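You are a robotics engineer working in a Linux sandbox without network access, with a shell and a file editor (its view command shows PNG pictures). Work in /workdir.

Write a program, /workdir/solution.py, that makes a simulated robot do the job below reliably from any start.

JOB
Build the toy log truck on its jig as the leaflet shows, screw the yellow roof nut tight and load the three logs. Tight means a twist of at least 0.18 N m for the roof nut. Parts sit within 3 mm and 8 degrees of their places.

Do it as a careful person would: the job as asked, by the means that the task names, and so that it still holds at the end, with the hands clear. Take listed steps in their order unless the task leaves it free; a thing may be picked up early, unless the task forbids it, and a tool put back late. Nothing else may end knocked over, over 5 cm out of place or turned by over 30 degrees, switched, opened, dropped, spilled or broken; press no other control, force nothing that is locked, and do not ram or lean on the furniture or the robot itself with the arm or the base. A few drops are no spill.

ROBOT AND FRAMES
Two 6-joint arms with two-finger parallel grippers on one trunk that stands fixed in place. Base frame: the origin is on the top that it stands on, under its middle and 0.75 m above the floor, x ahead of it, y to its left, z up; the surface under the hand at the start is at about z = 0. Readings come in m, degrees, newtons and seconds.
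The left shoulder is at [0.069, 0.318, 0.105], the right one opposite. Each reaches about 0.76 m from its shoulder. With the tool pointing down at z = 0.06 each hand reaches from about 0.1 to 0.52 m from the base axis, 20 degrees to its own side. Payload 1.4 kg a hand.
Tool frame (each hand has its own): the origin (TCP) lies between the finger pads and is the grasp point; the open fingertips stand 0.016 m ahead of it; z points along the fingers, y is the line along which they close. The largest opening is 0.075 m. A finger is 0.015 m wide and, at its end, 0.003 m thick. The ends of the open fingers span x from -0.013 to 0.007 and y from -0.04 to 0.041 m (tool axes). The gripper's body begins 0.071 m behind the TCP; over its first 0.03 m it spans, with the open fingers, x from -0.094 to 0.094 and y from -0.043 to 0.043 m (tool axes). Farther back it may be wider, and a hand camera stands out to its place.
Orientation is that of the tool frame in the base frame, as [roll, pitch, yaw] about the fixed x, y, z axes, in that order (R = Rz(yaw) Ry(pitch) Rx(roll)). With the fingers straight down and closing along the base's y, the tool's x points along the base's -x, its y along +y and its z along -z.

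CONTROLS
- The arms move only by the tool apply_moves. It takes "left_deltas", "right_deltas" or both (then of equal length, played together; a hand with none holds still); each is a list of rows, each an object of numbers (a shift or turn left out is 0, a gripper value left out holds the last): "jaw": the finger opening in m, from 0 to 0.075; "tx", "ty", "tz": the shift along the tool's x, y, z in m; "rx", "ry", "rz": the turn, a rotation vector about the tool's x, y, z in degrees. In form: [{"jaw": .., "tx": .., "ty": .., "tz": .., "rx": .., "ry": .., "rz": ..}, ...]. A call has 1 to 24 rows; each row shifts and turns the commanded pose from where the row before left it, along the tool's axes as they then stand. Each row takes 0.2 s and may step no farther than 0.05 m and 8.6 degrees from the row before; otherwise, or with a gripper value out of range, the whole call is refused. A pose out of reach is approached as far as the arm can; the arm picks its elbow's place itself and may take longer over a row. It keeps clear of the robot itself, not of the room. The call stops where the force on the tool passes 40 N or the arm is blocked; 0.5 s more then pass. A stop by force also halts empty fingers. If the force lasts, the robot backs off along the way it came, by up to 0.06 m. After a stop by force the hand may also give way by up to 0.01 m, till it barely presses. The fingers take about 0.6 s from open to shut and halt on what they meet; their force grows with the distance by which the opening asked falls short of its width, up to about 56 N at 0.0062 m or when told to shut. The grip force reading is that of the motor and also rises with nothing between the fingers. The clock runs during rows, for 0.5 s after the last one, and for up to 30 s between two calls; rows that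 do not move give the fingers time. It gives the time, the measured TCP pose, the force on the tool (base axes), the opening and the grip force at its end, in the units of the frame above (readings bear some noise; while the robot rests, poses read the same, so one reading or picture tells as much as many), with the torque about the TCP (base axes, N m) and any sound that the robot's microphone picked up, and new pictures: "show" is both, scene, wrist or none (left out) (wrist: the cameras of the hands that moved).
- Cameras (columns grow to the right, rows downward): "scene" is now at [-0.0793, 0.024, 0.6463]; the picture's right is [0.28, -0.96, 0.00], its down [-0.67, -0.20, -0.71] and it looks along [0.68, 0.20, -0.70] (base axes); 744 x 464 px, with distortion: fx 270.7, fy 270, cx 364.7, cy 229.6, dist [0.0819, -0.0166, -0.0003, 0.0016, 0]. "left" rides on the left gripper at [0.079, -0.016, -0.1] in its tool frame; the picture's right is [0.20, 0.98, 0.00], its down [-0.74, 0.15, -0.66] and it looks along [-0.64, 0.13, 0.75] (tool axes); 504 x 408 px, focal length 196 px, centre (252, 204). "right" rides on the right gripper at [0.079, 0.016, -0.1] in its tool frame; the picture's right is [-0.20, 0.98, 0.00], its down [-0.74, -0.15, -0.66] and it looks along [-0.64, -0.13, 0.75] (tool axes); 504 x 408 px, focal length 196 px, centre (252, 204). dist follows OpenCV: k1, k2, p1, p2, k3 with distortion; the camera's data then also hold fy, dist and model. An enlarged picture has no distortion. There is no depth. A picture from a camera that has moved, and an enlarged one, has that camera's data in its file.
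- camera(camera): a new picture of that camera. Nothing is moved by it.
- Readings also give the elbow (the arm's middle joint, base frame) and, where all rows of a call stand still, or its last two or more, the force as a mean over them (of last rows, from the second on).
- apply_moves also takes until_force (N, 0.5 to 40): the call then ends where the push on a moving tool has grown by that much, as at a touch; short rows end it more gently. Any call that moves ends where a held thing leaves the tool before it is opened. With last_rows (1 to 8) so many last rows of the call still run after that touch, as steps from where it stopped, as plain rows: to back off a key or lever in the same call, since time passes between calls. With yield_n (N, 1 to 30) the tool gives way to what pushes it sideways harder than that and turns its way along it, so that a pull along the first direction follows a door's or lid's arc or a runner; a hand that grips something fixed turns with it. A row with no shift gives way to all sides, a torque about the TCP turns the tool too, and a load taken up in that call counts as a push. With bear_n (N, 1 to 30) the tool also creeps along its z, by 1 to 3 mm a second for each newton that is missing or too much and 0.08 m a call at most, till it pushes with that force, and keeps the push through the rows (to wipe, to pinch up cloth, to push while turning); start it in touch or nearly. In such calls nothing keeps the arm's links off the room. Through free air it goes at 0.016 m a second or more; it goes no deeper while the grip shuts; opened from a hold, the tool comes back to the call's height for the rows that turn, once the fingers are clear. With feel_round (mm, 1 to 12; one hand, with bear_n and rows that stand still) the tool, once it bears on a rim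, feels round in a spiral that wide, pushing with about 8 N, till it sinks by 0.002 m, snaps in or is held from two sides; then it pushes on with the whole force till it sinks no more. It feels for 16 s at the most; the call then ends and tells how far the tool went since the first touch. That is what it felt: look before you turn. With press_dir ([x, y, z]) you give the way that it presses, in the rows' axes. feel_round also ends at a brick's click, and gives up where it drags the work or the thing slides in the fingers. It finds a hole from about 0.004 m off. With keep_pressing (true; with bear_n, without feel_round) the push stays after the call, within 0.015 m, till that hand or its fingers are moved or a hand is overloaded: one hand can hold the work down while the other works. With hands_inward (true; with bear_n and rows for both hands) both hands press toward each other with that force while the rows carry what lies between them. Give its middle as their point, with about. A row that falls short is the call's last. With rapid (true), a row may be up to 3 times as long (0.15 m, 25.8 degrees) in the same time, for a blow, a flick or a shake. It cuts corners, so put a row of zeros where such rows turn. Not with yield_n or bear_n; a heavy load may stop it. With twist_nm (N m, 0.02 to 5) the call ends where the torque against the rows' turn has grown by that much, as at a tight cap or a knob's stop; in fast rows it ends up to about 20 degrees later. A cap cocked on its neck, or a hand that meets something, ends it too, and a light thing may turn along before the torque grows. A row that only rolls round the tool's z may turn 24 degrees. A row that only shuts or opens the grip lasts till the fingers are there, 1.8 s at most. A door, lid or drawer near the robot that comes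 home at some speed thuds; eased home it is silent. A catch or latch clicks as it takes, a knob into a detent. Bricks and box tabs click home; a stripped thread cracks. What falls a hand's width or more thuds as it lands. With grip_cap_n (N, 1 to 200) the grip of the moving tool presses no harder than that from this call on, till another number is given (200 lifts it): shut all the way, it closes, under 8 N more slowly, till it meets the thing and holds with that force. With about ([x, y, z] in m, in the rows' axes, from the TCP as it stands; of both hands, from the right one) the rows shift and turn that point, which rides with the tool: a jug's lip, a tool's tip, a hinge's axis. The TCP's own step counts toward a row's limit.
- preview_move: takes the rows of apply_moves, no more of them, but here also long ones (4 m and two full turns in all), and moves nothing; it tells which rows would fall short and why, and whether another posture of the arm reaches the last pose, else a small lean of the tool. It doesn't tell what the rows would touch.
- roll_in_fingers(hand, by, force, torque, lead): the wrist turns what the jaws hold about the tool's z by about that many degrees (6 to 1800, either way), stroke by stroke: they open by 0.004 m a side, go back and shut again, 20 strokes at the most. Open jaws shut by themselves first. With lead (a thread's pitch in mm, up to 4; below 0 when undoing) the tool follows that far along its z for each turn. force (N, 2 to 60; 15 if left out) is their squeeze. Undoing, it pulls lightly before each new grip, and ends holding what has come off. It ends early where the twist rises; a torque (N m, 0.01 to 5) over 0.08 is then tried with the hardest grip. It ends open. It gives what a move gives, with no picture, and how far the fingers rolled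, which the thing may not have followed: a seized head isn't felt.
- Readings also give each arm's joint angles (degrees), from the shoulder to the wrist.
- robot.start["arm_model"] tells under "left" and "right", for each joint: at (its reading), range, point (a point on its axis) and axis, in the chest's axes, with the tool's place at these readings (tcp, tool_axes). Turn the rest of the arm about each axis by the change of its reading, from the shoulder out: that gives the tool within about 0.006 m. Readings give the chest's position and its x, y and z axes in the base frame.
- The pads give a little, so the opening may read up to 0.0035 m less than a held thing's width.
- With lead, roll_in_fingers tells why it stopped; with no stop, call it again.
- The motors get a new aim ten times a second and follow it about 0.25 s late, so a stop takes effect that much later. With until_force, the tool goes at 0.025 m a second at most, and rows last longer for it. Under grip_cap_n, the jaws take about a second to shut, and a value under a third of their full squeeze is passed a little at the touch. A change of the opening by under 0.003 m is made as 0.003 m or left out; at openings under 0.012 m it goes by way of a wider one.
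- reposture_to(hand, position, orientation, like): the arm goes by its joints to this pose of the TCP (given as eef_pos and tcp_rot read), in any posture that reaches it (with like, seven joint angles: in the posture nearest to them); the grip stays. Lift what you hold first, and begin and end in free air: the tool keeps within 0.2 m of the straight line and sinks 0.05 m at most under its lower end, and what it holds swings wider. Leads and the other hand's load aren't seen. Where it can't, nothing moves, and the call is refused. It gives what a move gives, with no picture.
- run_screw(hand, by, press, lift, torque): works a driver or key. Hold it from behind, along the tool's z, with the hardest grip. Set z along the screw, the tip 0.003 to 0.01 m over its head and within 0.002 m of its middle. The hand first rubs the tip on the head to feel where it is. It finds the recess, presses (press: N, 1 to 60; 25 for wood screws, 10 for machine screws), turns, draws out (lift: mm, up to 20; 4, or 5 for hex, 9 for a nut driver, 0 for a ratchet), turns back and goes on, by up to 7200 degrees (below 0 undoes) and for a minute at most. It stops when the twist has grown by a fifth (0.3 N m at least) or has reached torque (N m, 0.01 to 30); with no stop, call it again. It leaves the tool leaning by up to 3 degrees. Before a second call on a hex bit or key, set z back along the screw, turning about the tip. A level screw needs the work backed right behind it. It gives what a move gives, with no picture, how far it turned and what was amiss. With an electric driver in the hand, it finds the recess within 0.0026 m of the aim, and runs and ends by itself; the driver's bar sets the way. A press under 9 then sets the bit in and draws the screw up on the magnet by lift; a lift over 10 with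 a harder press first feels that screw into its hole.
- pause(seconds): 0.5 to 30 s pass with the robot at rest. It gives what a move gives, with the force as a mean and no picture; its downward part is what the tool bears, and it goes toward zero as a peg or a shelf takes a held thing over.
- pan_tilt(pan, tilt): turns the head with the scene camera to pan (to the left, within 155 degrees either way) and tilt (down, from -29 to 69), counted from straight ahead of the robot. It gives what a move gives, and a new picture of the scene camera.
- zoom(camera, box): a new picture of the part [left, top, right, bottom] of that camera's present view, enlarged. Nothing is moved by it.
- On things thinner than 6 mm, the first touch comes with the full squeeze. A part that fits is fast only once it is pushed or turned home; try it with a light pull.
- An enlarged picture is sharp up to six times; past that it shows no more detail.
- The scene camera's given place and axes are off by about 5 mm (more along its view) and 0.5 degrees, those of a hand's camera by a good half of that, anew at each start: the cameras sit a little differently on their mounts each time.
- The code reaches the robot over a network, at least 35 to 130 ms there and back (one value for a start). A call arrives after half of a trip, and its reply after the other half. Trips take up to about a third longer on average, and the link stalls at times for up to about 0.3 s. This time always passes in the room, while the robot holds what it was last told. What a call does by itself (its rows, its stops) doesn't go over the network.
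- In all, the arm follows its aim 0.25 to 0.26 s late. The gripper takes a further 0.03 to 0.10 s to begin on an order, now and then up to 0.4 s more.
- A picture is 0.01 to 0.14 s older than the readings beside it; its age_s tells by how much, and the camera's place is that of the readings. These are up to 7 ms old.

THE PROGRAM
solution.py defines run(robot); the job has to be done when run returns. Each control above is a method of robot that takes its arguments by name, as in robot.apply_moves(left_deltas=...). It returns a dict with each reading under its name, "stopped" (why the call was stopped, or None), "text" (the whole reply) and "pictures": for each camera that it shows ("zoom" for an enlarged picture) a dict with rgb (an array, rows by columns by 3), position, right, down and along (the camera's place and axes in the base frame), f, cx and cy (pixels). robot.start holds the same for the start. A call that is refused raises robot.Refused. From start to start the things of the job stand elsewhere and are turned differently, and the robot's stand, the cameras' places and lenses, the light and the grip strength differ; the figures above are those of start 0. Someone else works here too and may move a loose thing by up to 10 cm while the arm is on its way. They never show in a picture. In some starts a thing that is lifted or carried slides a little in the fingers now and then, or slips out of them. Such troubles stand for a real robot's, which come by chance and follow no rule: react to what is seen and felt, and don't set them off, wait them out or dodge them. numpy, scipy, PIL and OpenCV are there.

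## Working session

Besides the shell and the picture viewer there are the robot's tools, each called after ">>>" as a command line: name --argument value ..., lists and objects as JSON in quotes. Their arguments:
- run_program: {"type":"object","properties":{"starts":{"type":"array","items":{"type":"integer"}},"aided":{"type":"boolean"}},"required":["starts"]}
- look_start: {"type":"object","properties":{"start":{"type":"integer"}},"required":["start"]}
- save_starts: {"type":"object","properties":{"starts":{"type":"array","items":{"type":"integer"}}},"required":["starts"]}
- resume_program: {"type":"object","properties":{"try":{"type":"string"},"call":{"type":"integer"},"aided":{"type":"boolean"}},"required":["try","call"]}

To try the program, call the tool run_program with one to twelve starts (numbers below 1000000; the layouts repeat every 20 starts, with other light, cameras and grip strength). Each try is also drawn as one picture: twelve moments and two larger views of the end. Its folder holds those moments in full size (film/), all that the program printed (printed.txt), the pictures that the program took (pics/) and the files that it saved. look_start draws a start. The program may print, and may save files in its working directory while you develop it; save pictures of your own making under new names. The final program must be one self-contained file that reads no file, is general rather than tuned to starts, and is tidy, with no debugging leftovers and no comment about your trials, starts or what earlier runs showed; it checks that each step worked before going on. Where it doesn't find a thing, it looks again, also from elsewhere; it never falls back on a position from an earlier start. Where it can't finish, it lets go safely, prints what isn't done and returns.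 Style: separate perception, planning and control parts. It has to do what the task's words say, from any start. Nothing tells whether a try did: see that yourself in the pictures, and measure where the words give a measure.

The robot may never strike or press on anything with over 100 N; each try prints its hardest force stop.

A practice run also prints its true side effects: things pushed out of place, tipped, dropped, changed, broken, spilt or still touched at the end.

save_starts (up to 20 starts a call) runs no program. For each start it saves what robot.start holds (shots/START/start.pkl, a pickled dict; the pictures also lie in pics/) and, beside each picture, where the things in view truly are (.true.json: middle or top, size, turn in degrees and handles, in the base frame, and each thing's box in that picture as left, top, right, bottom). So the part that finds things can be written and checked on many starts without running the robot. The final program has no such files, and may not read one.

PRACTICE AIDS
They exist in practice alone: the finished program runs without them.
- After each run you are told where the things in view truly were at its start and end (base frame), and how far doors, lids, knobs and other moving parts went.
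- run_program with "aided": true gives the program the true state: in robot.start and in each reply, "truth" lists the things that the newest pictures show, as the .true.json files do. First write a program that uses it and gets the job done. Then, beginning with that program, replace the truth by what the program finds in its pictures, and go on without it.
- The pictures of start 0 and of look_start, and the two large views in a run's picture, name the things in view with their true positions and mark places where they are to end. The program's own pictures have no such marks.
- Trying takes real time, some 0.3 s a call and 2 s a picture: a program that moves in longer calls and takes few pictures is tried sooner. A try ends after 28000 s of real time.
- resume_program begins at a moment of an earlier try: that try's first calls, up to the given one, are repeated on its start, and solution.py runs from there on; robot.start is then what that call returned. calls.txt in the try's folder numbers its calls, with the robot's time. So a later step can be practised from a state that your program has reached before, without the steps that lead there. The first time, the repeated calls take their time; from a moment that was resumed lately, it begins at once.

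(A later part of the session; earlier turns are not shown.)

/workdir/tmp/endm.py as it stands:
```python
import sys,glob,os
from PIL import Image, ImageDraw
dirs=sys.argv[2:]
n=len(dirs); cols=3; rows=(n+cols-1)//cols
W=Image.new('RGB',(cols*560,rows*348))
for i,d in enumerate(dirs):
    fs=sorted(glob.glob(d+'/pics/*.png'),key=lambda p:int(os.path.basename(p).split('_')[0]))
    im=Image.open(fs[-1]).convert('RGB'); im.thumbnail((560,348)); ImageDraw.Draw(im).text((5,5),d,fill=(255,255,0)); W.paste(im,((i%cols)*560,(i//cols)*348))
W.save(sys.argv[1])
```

View /workdir/tmp/e044.png

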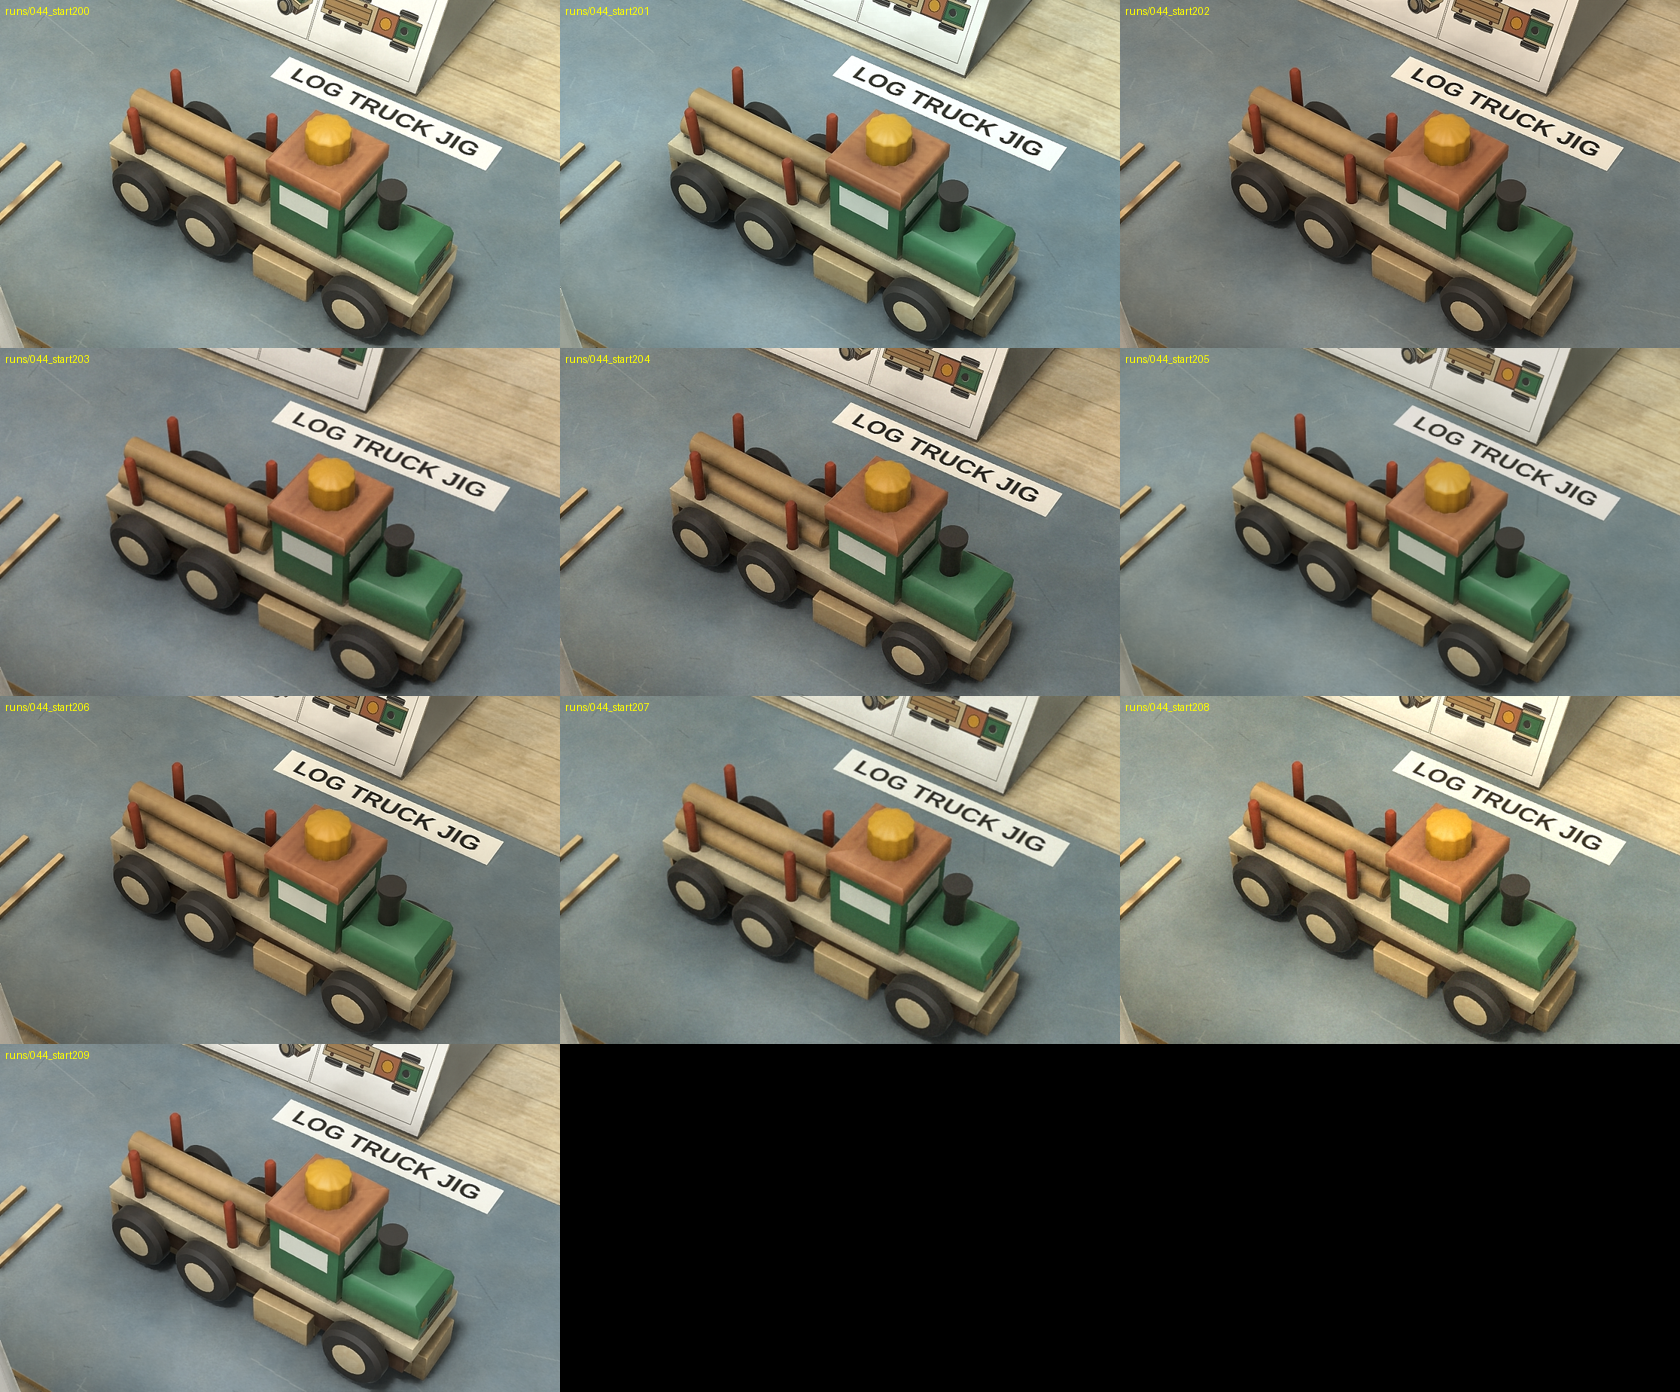

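>>> run_program --starts '[210,211,212,213,214,215,216,217,218,219]'

```text
start 210: the program ran to its end; ended at 1080 s after 1009 calls; force stops 0; side effects: none; picture: runs/045_start210/film.png
truly, at the start (base frame, m): wheel set middle [0.262, 0.529, 0.035], turned -90.0 degrees; wheel set middle [0.262, 0.614, 0.035], turned -90.0 degrees; wheel set middle [0.262, 0.699, 0.035], turned -90.0 degrees; truck deck middle [0.377, 0.631, 0.019], turned -90.0 degrees; truck cab middle [0.492, 0.503, 0.043], turned -108.0 degrees; truck hood middle [0.472, 0.631, 0.025], turned -90.0 degrees; cab roof middle [0.472, 0.732, 0.019], turned -90.0 degrees; exhaust stack middle [0.501, 0.308, 0.033], turned -134.0 degrees; load stake middle [0.247, 0.08, 0.039], turned -90.0 degrees; load stake middle [0.297, 0.08, 0.039], turned -90.0 degrees; load stake middle [0.347, 0.08, 0.039], turned -90.0 degrees; load stake middle [0.397, 0.08, 0.039], turned -90.0 degrees; toy log middle [0.267, -0.032, 0.02], turned -157.0 degrees; toy log middle [0.337, -0.032, 0.02], turned -157.0 degrees; toy log middle [0.407, -0.032, 0.02], turned -156.0 degrees; roof nut middle [0.24, 0.317, 0.022], turned -40.0 degrees
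truly, at the end (base frame, m): wheel set middle [0.346, 0.425, 0.036], turned -92.0 degrees; wheel set middle [0.344, 0.365, 0.036], turned -92.0 degrees; wheel set middle [0.339, 0.24, 0.036], turned 87.0 degrees; truck deck middle [0.342, 0.331, 0.051], turned -92.0 degrees; truck cab middle [0.341, 0.289, 0.091], turned 178.0 degrees; truck hood middle [0.339, 0.232, 0.073], turned -91.0 degrees; cab roof middle [0.341, 0.289, 0.118], turned 178.0 degrees; exhaust stack middle [0.339, 0.24, 0.097], turned 68.0 degrees; load stake middle [0.367, 0.351, 0.074], turned -33.0 degrees; load stake middle [0.319, 0.352, 0.074], turned -35.0 degrees; load stake middle [0.369, 0.435, 0.074], turned -23.0 degrees; load stake middle [0.322, 0.437, 0.074], turned -19.0 degrees; toy log middle [0.334, 0.394, 0.068], turned -2.0 degrees; toy log middle [0.344, 0.393, 0.082], turned -1.0 degrees; roof nut middle [0.342, 0.29, 0.137], turned -99.0 degrees; truck chassis middle [0.343, 0.332, 0.08], turned -92.0 degrees
The truck is built, its roof nut is tight and the logs are loaded.

start 211: the program ran to its end; ended at 1056 s after 968 calls; force stops 0; side effects: none; picture: runs/045_start211/film.png
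truly, at the start (base frame, m): wheel set middle [0.262, 0.529, 0.035], turned -90.0 degrees; wheel set middle [0.262, 0.614, 0.035], turned -90.0 degrees; wheel set middle [0.262, 0.699, 0.035], turned -90.0 degrees; truck deck middle [0.377, 0.631, 0.019], turned -90.0 degrees; truck cab middle [0.489, 0.546, 0.043], turned -32.0 degrees; truck hood middle [0.484, 0.447, 0.025], turned -178.0 degrees; cab roof middle [0.48, 0.656, 0.019], turned -35.0 degrees; exhaust stack middle [0.494, 0.025, 0.033], turned -28.0 degrees; load stake middle [0.247, 0.08, 0.039], turned -90.0 degrees; load stake middle [0.297, 0.08, 0.039], turned -90.0 degrees; load stake middle [0.347, 0.08, 0.039], turned -90.0 degrees; load stake middle [0.397, 0.08, 0.039], turned -90.0 degrees; toy log middle [0.267, -0.032, 0.02], turned -157.0 degrees; toy log middle [0.337, -0.032, 0.02], turned -157.0 degrees; toy log middle [0.407, -0.032, 0.02], turned -156.0 degrees; roof nut middle [0.324, -0.129, 0.022], turned -113.0 degrees
truly, at the end (base frame, m): wheel set middle [0.346, 0.425, 0.036], turned -92.0 degrees; wheel set middle [0.344, 0.365, 0.036], turned -92.0 degrees; wheel set middle [0.34, 0.24, 0.036], turned 88.0 degrees; truck deck middle [0.343, 0.331, 0.051], turned -92.0 degrees; truck cab middle [0.341, 0.289, 0.091], turned -93.0 degrees; truck hood middle [0.339, 0.232, 0.073], turned -91.0 degrees; cab roof middle [0.342, 0.289, 0.118], turned -93.0 degrees; exhaust stack middle [0.339, 0.24, 0.097], turned 22.0 degrees; load stake middle [0.367, 0.351, 0.074], turned -41.0 degrees; load stake middle [0.32, 0.353, 0.074], turned -41.0 degrees; load stake middle [0.37, 0.435, 0.074], turned -96.0 degrees; load stake middle [0.323, 0.437, 0.074], turned -91.0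 degrees; toy log middle [0.334, 0.393, 0.068], turned -2.0 degrees; toy log middle [0.345, 0.393, 0.083], turned 0.0 degrees; roof nut middle [0.342, 0.29, 0.137], turned 89.0 degrees; truck chassis middle [0.343, 0.332, 0.08], turned -92.0 degrees
The truck is built, its roof nut is tight and the logs are loaded.

start 212: the program ran to its end; ended at 1083 s after 1024 calls; force stops 0; side effects: none; picture: runs/045_start212/film.png
truly, at the start (base frame, m): wheel set middle [0.262, 0.529, 0.035], turned -90.0 degrees; wheel set middle [0.262, 0.614, 0.035], turned -90.0 degrees; wheel set middle [0.262, 0.699, 0.035], turned -90.0 degrees; truck deck middle [0.377, 0.631, 0.019], turned -90.0 degrees; truck cab middle [0.425, 0.346, 0.043], turned -44.0 degrees; truck hood middle [0.45, 0.432, 0.025], turned 171.0 degrees; cab roof middle [0.462, 0.623, 0.019], turned 169.0 degrees; exhaust stack middle [0.549, 0.243, 0.008], turned 90.0 degrees; load stake middle [0.247, 0.08, 0.039], turned -90.0 degrees; load stake middle [0.297, 0.08, 0.039], turned -90.0 degrees; load stake middle [0.347, 0.08, 0.039], turned -90.0 degrees; load stake middle [0.397, 0.08, 0.039], turned -90.0 degrees; toy log middle [0.267, -0.032, 0.02], turned -148.0 degrees; toy log middle [0.337, -0.032, 0.02], turned -147.0 degrees; toy log middle [0.407, -0.032, 0.02], turned -144.0 degrees; roof nut middle [0.244, 0.36, 0.022], turned -108.0 degrees
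truly, at the end (base frame, m): wheel set middle [0.345, 0.425, 0.036], turned -91.0 degrees; wheel set middle [0.343, 0.365, 0.036], turned -91.0 degrees; wheel set middle [0.339, 0.24, 0.036], turned 88.0 degrees; truck deck middle [0.342, 0.331, 0.051], turned -92.0 degrees; truck cab middle [0.341, 0.29, 0.091], turned -2.0 degrees; truck hood middle [0.339, 0.232, 0.073], turned -90.0 degrees; cab roof middle [0.341, 0.29, 0.118], turned 88.0 degrees; exhaust stack middle [0.339, 0.24, 0.097], turned 93.0 degrees; load stake middle [0.365, 0.351, 0.074], turned -41.0 degrees; load stake middle [0.319, 0.353, 0.074], turned -51.0 degrees; load stake middle [0.368, 0.435, 0.074], turned -31.0 degrees; load stake middle [0.322, 0.437, 0.074], turned -26.0 degrees; toy log middle [0.334, 0.394, 0.068], turned -2.0 degrees; toy log middle [0.343, 0.393, 0.083], turned 178.0 degrees; roof nut middle [0.342, 0.29, 0.137], turned -168.0 degrees; truck chassis middle [0.343, 0.332, 0.08], turned -92.0 degrees
deck: the deck slid in the fingers
The truck is built, its roof nut is tight and the logs are loaded.

start 213: the program ran to its end; ended at 958 s after 887 calls; force stops 0; side effects: none; picture: runs/045_start213/film.png
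truly, at the start (base frame, m): wheel set middle [0.262, 0.529, 0.035], turned -90.0 degrees; wheel set middle [0.262, 0.614, 0.035], turned -90.0 degrees; wheel set middle [0.262, 0.699, 0.035], turned -90.0 degrees; truck deck middle [0.377, 0.631, 0.019], turned -90.0 degrees; truck cab middle [0.474, 0.433, 0.043], turned -56.0 degrees; truck hood middle [0.464, 0.557, 0.025], turned -151.0 degrees; cab roof middle [0.472, 0.732, 0.019], turned -90.0 degrees; exhaust stack middle [0.523, 0.069, 0.033], turned 126.0 degrees; load stake middle [0.247, 0.08, 0.039], turned -90.0 degrees; load stake middle [0.297, 0.08, 0.039], turned -90.0 degrees; load stake middle [0.347, 0.08, 0.039], turned -90.0 degrees; load stake middle [0.397, 0.08, 0.039], turned -90.0 degrees; toy log middle [0.267, -0.032, 0.02], turned -155.0 degrees; toy log middle [0.337, -0.032, 0.02], turned -155.0 degrees; toy log middle [0.407, -0.032, 0.02], turned -153.0 degrees; roof nut middle [0.16, 0.217, 0.011], turned 82.0 degrees
truly, at the end (base frame, m): wheel set middle [0.346, 0.425, 0.036], turned -92.0 degrees; wheel set middle [0.345, 0.365, 0.036], turned -92.0 degrees; wheel set middle [0.34, 0.24, 0.036], turned 88.0 degrees; truck deck middle [0.343, 0.331, 0.051], turned -92.0 degrees; truck cab middle [0.342, 0.291, 0.091], turned -93.0 degrees; truck hood middle [0.34, 0.233, 0.073], turned -92.0 degrees; cab roof middle [0.342, 0.291, 0.118], turned 177.0 degrees; exhaust stack middle [0.34, 0.241, 0.097], turned 155.0 degrees; load stake middle [0.367, 0.352, 0.074], turned -51.0 degrees; load stake middle [0.32, 0.353, 0.074], turned -2.0 degrees; load stake middle [0.37, 0.435, 0.074], turned -32.0 degrees; load stake middle [0.323, 0.437, 0.074], turned -23.0 degrees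; toy log middle [0.337, 0.394, 0.068], turned -2.0 degrees; toy log middle [0.346, 0.395, 0.083], turned -139.0 degrees; roof nut middle [0.342, 0.29, 0.137], turned 64.0 degrees; truck chassis middle [0.343, 0.332, 0.08], turned -92.0 degrees
The truck is built, its roof nut is tight and the logs are loaded.

start 214: the program ran to its end; ended at 1143 s after 996 calls; force stops 0; side effects: none; picture: runs/045_start214/film.png
truly, at the start (base frame, m): wheel set middle [0.262, 0.529, 0.035], turned -90.0 degrees; wheel set middle [0.262, 0.614, 0.035], turned -90.0 degrees; wheel set middle [0.262, 0.699, 0.035], turned -90.0 degrees; truck deck middle [0.377, 0.631, 0.019], turned -90.0 degrees; truck cab middle [0.483, 0.522, 0.043], turned 158.0 degrees; truck hood middle [0.472, 0.631, 0.025], turned -90.0 degrees; cab roof middle [0.483, 0.713, 0.019], turned -52.0 degrees; exhaust stack middle [0.356, 0.143, 0.033], turned -69.0 degrees; load stake middle [0.247, 0.08, 0.039], turned -90.0 degrees; load stake middle [0.297, 0.08, 0.039], turned -90.0 degrees; load stake middle [0.347, 0.08, 0.039], turned -90.0 degrees; load stake middle [0.397, 0.08, 0.039], turned -90.0 degrees; toy log middle [0.267, -0.032, 0.02], turned -155.0 degrees; toy log middle [0.337, -0.032, 0.02], turned -155.0 degrees; toy log middle [0.407, -0.032, 0.02], turned -154.0 degrees; roof nut middle [0.254, 0.227, 0.022], turned -69.0 degrees
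truly, at the end (base frame, m): wheel set middle [0.347, 0.425, 0.036], turned -92.0 degrees; wheel set middle [0.345, 0.365, 0.036], turned -92.0 degrees; wheel set middle [0.341, 0.24, 0.036], turned 88.0 degrees; truck deck middle [0.343, 0.331, 0.051], turned -92.0 degrees; truck cab middle [0.341, 0.29, 0.091], turned 88.0 degrees; truck hood middle [0.339, 0.232, 0.073], turned -92.0 degrees; cab roof middle [0.341, 0.29, 0.118], turned -92.0 degrees; exhaust stack middle [0.339, 0.24, 0.097], turned -48.0 degrees; load stake middle [0.368, 0.351, 0.074], turned -38.0 degrees; load stake middle [0.321, 0.353, 0.074], turned -48.0 degrees; load stake middle [0.37, 0.435, 0.074], turned -34.0 degrees; load stake middle [0.324, 0.436, 0.074], turned -23.0 degrees; toy log middle [0.337, 0.393, 0.068], turned -2.0 degrees; toy log middle [0.347, 0.393, 0.083], turned 178.0 degrees; roof nut middle [0.342, 0.29, 0.137], turned -17.0 degrees; truck chassis middle [0.343, 0.332, 0.08], turned -92.0 degrees
roof: the roof lies otherwise than it seemed
log 3: the fingers met something on their way to the log
The truck is built, its roof nut is tight and the logs are loaded.

start 215: the program ran to its end; ended at 1084 s after 996 calls; force stops 0; side effects: none; picture: runs/045_start215/film.png
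truly, at the start (base frame, m): wheel set middle [0.262, 0.529, 0.035], turned -90.0 degrees; wheel set middle [0.262, 0.614, 0.035], turned -90.0 degrees; wheel set middle [0.262, 0.699, 0.035], turned -90.0 degrees; truck deck middle [0.377, 0.631, 0.019], turned -90.0 degrees; truck cab middle [0.423, 0.446, 0.043], turned 121.0 degrees; truck hood middle [0.473, 0.604, 0.025], turned -11.0 degrees; cab roof middle [0.472, 0.732, 0.019], turned -90.0 degrees; exhaust stack middle [0.535, 0.167, 0.022], turned -67.0 degrees; load stake middle [0.247, 0.08, 0.039], turned -90.0 degrees; load stake middle [0.297, 0.08, 0.039], turned -90.0 degrees; load stake middle [0.347, 0.08, 0.039], turned -90.0 degrees; load stake middle [0.397, 0.08, 0.039], turned -90.0 degrees; toy log middle [0.267, -0.032, 0.02], turned -140.0 degrees; toy log middle [0.337, -0.032, 0.02], turned -139.0 degrees; toy log middle [0.407, -0.032, 0.02], turned -137.0 degrees; roof nut middle [0.179, 0.439, 0.022], turned 164.0 degrees
truly, at the end (base frame, m): wheel set middle [0.347, 0.425, 0.036], turned -92.0 degrees; wheel set middle [0.345, 0.365, 0.036], turned -92.0 degrees; wheel set middle [0.34, 0.24, 0.036], turned 88.0 degrees; truck deck middle [0.343, 0.331, 0.051], turned -92.0 degrees; truck cab middle [0.341, 0.29, 0.091], turned 87.0 degrees; truck hood middle [0.34, 0.232, 0.073], turned -93.0 degrees; cab roof middle [0.341, 0.29, 0.118], turned 177.0 degrees; exhaust stack middle [0.34, 0.24, 0.097], turned -42.0 degrees; load stake middle [0.368, 0.351, 0.074], turned -13.0 degrees; load stake middle [0.32, 0.353, 0.074], turned -57.0 degrees; load stake middle [0.371, 0.435, 0.074], turned -20.0 degrees; load stake middle [0.323, 0.437, 0.074], turned -36.0 degrees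; toy log middle [0.335, 0.393, 0.068], turned -2.0 degrees; toy log middle [0.345, 0.393, 0.082], turned 178.0 degrees; roof nut middle [0.342, 0.29, 0.137], turned 74.0 degrees; truck chassis middle [0.343, 0.332, 0.08], turned -92.0 degrees
cab: the cab lies otherwise than it seemed
exhaust stack: the exhaust stack lies otherwise than it seemed
The truck is built, its roof nut is tight and the logs are loaded.

start 216: the program ran to its end; ended at 1073 s after 989 calls; force stops 1, the hardest at 40 N; side effects: none; picture: runs/045_start216/film.png
truly, at the start (base frame, m): wheel set middle [0.262, 0.529, 0.035], turned -90.0 degrees; wheel set middle [0.262, 0.614, 0.035], turned -90.0 degrees; wheel set middle [0.262, 0.699, 0.035], turned -90.0 degrees; truck deck middle [0.377, 0.631, 0.019], turned -90.0 degrees; truck cab middle [0.457, 0.464, 0.043], turned 79.0 degrees; truck hood middle [0.468, 0.569, 0.025], turned -128.0 degrees; cab roof middle [0.455, 0.728, 0.019], turned 176.0 degrees; exhaust stack middle [0.436, 0.223, 0.033], turned -162.0 degrees; load stake middle [0.247, 0.08, 0.039], turned -90.0 degrees; load stake middle [0.297, 0.08, 0.039], turned -90.0 degrees; load stake middle [0.347, 0.08, 0.039], turned -90.0 degrees; load stake middle [0.397, 0.08, 0.039], turned -90.0 degrees; toy log middle [0.267, -0.032, 0.02], turned -150.0 degrees; toy log middle [0.337, -0.032, 0.02], turned -150.0 degrees; toy log middle [0.407, -0.032, 0.02], turned -148.0 degrees; roof nut middle [0.164, -0.042, 0.017], turned -78.0 degrees
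truly, at the end (base frame, m): wheel set middle [0.346, 0.425, 0.036], turned -92.0 degrees; wheel set middle [0.344, 0.365, 0.036], turned -92.0 degrees; wheel set middle [0.34, 0.24, 0.036], turned 88.0 degrees; truck deck middle [0.342, 0.331, 0.051], turned -92.0 degrees; truck cab middle [0.342, 0.291, 0.091], turned -3.0 degrees; truck hood middle [0.339, 0.233, 0.073], turned -91.0 degrees; cab roof middle [0.343, 0.29, 0.118], turned 87.0 degrees; exhaust stack middle [0.339, 0.241, 0.097], turned 101.0 degrees; load stake middle [0.366, 0.352, 0.074], turned -44.0 degrees; load stake middle [0.32, 0.353, 0.074], turned -4.0 degrees; load stake middle [0.369, 0.436, 0.074], turned 25.0 degrees; load stake middle [0.322, 0.437, 0.074], turned -84.0 degrees; toy log middle [0.334, 0.395, 0.068], turned -2.0 degrees; toy log middle [0.344, 0.394, 0.083], turned -175.0 degrees; roof nut middle [0.342, 0.29, 0.137], turned 42.0 degrees; truck chassis middle [0.343, 0.332, 0.08], turned -92.0 degrees
roof nut: the arm was stopped (stopped in row 16 (left hand): the force on the tool passed its limit at 40 N (the readings are from after the stop); the commanded pose is now the measured one)
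The truck is built, its roof nut is tight and the logs are loaded.

start 217: the program ran to its end; ended at 1196 s after 1080 calls; force stops 0; side effects: none; picture: runs/045_start217/film.png
truly, at the start (base frame, m): wheel set middle [0.262, 0.529, 0.035], turned -90.0 degrees; wheel set middle [0.262, 0.614, 0.035], turned -90.0 degrees; wheel set middle [0.262, 0.699, 0.035], turned -90.0 degrees; truck deck middle [0.386, 0.684, 0.019], turned 92.0 degrees; truck cab middle [0.485, 0.324, 0.043], turned -2.0 degrees; truck hood middle [0.45, 0.424, 0.025], turned 87.0 degrees; cab roof middle [0.489, 0.651, 0.019], turned 26.0 degrees; exhaust stack middle [0.532, 0.24, 0.022], turned -173.0 degrees; load stake middle [0.247, 0.08, 0.039], turned -90.0 degrees; load stake middle [0.297, 0.08, 0.039], turned -90.0 degrees; load stake middle [0.347, 0.08, 0.039], turned -90.0 degrees; load stake middle [0.397, 0.08, 0.039], turned -90.0 degrees; toy log middle [0.267, -0.032, 0.02], turned -158.0 degrees; toy log middle [0.337, -0.032, 0.02], turned -158.0 degrees; toy log middle [0.407, -0.032, 0.02], turned -157.0 degrees; roof nut middle [0.312, 0.158, 0.022], turned 98.0 degrees
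truly, at the end (base frame, m): wheel set middle [0.343, 0.426, 0.036], turned -91.0 degrees; wheel set middle [0.342, 0.366, 0.036], turned -91.0 degrees; wheel set middle [0.341, 0.241, 0.036], turned 89.0 degrees; truck deck middle [0.342, 0.332, 0.051], turned -91.0 degrees; truck cab middle [0.341, 0.291, 0.091], turned -1.0 degrees; truck hood middle [0.34, 0.233, 0.073], turned -91.0 degrees; cab roof middle [0.341, 0.291, 0.118], turned -1.0 degrees; exhaust stack middle [0.341, 0.241, 0.097], turned 155.0 degrees; load stake middle [0.366, 0.352, 0.074], turned -59.0 degrees; load stake middle [0.319, 0.353, 0.074], turned -29.0 degrees; load stake middle [0.368, 0.436, 0.074], turned -31.0 degrees; load stake middle [0.32, 0.437, 0.074], turned -33.0 degrees; toy log middle [0.333, 0.395, 0.068], turned -1.0 degrees; toy log middle [0.343, 0.396, 0.083], turned -1.0 degrees; roof nut middle [0.341, 0.291, 0.137], turned 145.0 degrees; truck chassis middle [0.342, 0.333, 0.08], turned -91.0 degrees
roof: the roof lies otherwise than it seemed
exhaust stack: the exhaust stack lies otherwise than it seemed
The truck is built, its roof nut is tight and the logs are loaded.

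start 218: the program ran to its end; ended at 1095 s after 957 calls; force stops 0; side effects: none; picture: runs/045_start218/film.png
truly, at the start (base frame, m): wheel set middle [0.262, 0.529, 0.035], turned -90.0 degrees; wheel set middle [0.262, 0.614, 0.035], turned -90.0 degrees; wheel set middle [0.262, 0.699, 0.035], turned -90.0 degrees; truck deck middle [0.377, 0.631, 0.019], turned -90.0 degrees; truck cab middle [0.424, 0.428, 0.043], turned 112.0 degrees; truck hood middle [0.472, 0.631, 0.025], turned -90.0 degrees; cab roof middle [0.454, 0.749, 0.019], turned -4.0 degrees; exhaust stack middle [0.52, 0.09, 0.033], turned -25.0 degrees; load stake middle [0.247, 0.08, 0.039], turned -90.0 degrees; load stake middle [0.297, 0.08, 0.039], turned -90.0 degrees; load stake middle [0.347, 0.08, 0.039], turned -90.0 degrees; load stake middle [0.397, 0.08, 0.039], turned -90.0 degrees; toy log middle [0.267, -0.032, 0.02], turned -151.0 degrees; toy log middle [0.337, -0.032, 0.02], turned -151.0 degrees; toy log middle [0.407, -0.032, 0.02], turned -149.0 degrees; truck chassis middle [0.342, 0.332, 0.08], turned -90.0 degrees
truly, at the end (base frame, m): wheel set middle [0.345, 0.425, 0.036], turned -92.0 degrees; wheel set middle [0.344, 0.365, 0.036], turned -92.0 degrees; wheel set middle [0.34, 0.24, 0.036], turned 88.0 degrees; truck deck middle [0.343, 0.331, 0.051], turned -92.0 degrees; truck cab middle [0.342, 0.29, 0.091], turned 87.0 degrees; truck hood middle [0.34, 0.233, 0.073], turned -92.0 degrees; cab roof middle [0.342, 0.29, 0.118], turned -93.0 degrees; exhaust stack middle [0.34, 0.241, 0.097], turned 15.0 degrees; load stake middle [0.368, 0.351, 0.074], turned -39.0 degrees; load stake middle [0.32, 0.353, 0.074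], turned -47.0 degrees; load stake middle [0.37, 0.436, 0.074], turned -34.0 degrees; load stake middle [0.323, 0.437, 0.074], turned -27.0 degrees; toy log middle [0.334, 0.395, 0.068], turned -2.0 degrees; toy log middle [0.345, 0.395, 0.083], turned -4.0 degrees; roof nut middle [0.342, 0.29, 0.137], turned -80.0 degrees; truck chassis middle [0.343, 0.332, 0.08], turned -92.0 degrees
cab: the cab slid in the fingers
The truck is built, its roof nut is tight and the logs are loaded.

start 219: the program ran to its end; ended at 1056 s after 982 calls; force stops 0; side effects: none; picture: runs/045_start219/film.png
truly, at the start (base frame, m): wheel set middle [0.262, 0.529, 0.035], turned -90.0 degrees; wheel set middle [0.262, 0.614, 0.035], turned -90.0 degrees; wheel set middle [0.262, 0.699, 0.035], turned -90.0 degrees; truck deck middle [0.377, 0.631, 0.019], turned -90.0 degrees; truck cab middle [0.488, 0.611, 0.043], turned -23.0 degrees; truck hood middle [0.481, 0.338, 0.025], turned -172.0 degrees; cab roof middle [0.471, 0.709, 0.019], turned -20.0 degrees; exhaust stack middle [0.442, 0.046, 0.033], turned -90.0 degrees; load stake middle [0.247, 0.08, 0.039], turned -90.0 degrees; load stake middle [0.297, 0.08, 0.039], turned -90.0 degrees; load stake middle [0.347, 0.08, 0.039], turned -90.0 degrees; load stake middle [0.397, 0.08, 0.039], turned -90.0 degrees; toy log middle [0.267, -0.032, 0.02], turned -153.0 degrees; toy log middle [0.337, -0.032, 0.02], turned -153.0 degrees; toy log middle [0.407, -0.032, 0.02], turned -152.0 degrees; roof nut middle [0.258, 0.173, 0.022], turned 149.0 degrees
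truly, at the end (base frame, m): wheel set middle [0.345, 0.425, 0.036], turned -92.0 degrees; wheel set middle [0.343, 0.365, 0.036], turned -92.0 degrees; wheel set middle [0.339, 0.24, 0.036], turned 88.0 degrees; truck deck middle [0.342, 0.331, 0.051], turned -92.0 degrees; truck cab middle [0.341, 0.29, 0.091], turned -93.0 degrees; truck hood middle [0.34, 0.233, 0.073], turned -92.0 degrees; cab roof middle [0.341, 0.291, 0.118], turned -93.0 degrees; exhaust stack middle [0.34, 0.24, 0.097], turned -64.0 degrees; load stake middle [0.367, 0.352, 0.074], turned -5.0 degrees; load stake middle [0.319, 0.353, 0.074], turned -1.0 degrees; load stake middle [0.37, 0.436, 0.074], turned -32.0 degrees; load stake middle [0.322, 0.437, 0.074], turned -32.0 degrees; toy log middle [0.334, 0.395, 0.068], turned -2.0 degrees; toy log middle [0.344, 0.395, 0.082], turned -2.0 degrees; roof nut middle [0.342, 0.29, 0.137], turned 149.0 degrees; truck chassis middle [0.343, 0.332, 0.08], turned -92.0 degrees
The truck is built, its roof nut is tight and the logs are loaded.
```

```bash
cd /workdir; python3 tmp/endm.py tmp/e045.png runs/045_start21?; python3 -c "
from PIL import Image
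import glob,os
fs=sorted(glob.glob('runs/045_start213/pics/*.png'),key=lambda p:int(os.path.basename(p).split('_')[0]))[-6:]
W=Image.new('RGB',(1500,820))
for i,f in enumerate(fs):
    im=Image.open(f).convert('RGB'); print(f,im.size); im.thumbnail((500,410)); W.paste(im,((i%3)*500,(i//3)*410))
W.save('tmp/m213.png')"; grep -v -E 'zoom$|apply_moves$' runs/045_start216/calls.txt | cut -c1-220 | head -60
```

```text
runs/045_start213/pics/929_zoom.png (504, 408)
runs/045_start213/pics/930_zoom.png (504, 408)
runs/045_start213/pics/931_zoom.png (744, 462)
runs/045_start213/pics/933_zoom.png (504, 408)
runs/045_start213/pics/934_zoom.png (504, 408)
runs/045_start213/pics/936_zoom.png (744, 462)
3 6.9 s pan_tilt
5 9.7 s pan_tilt
```

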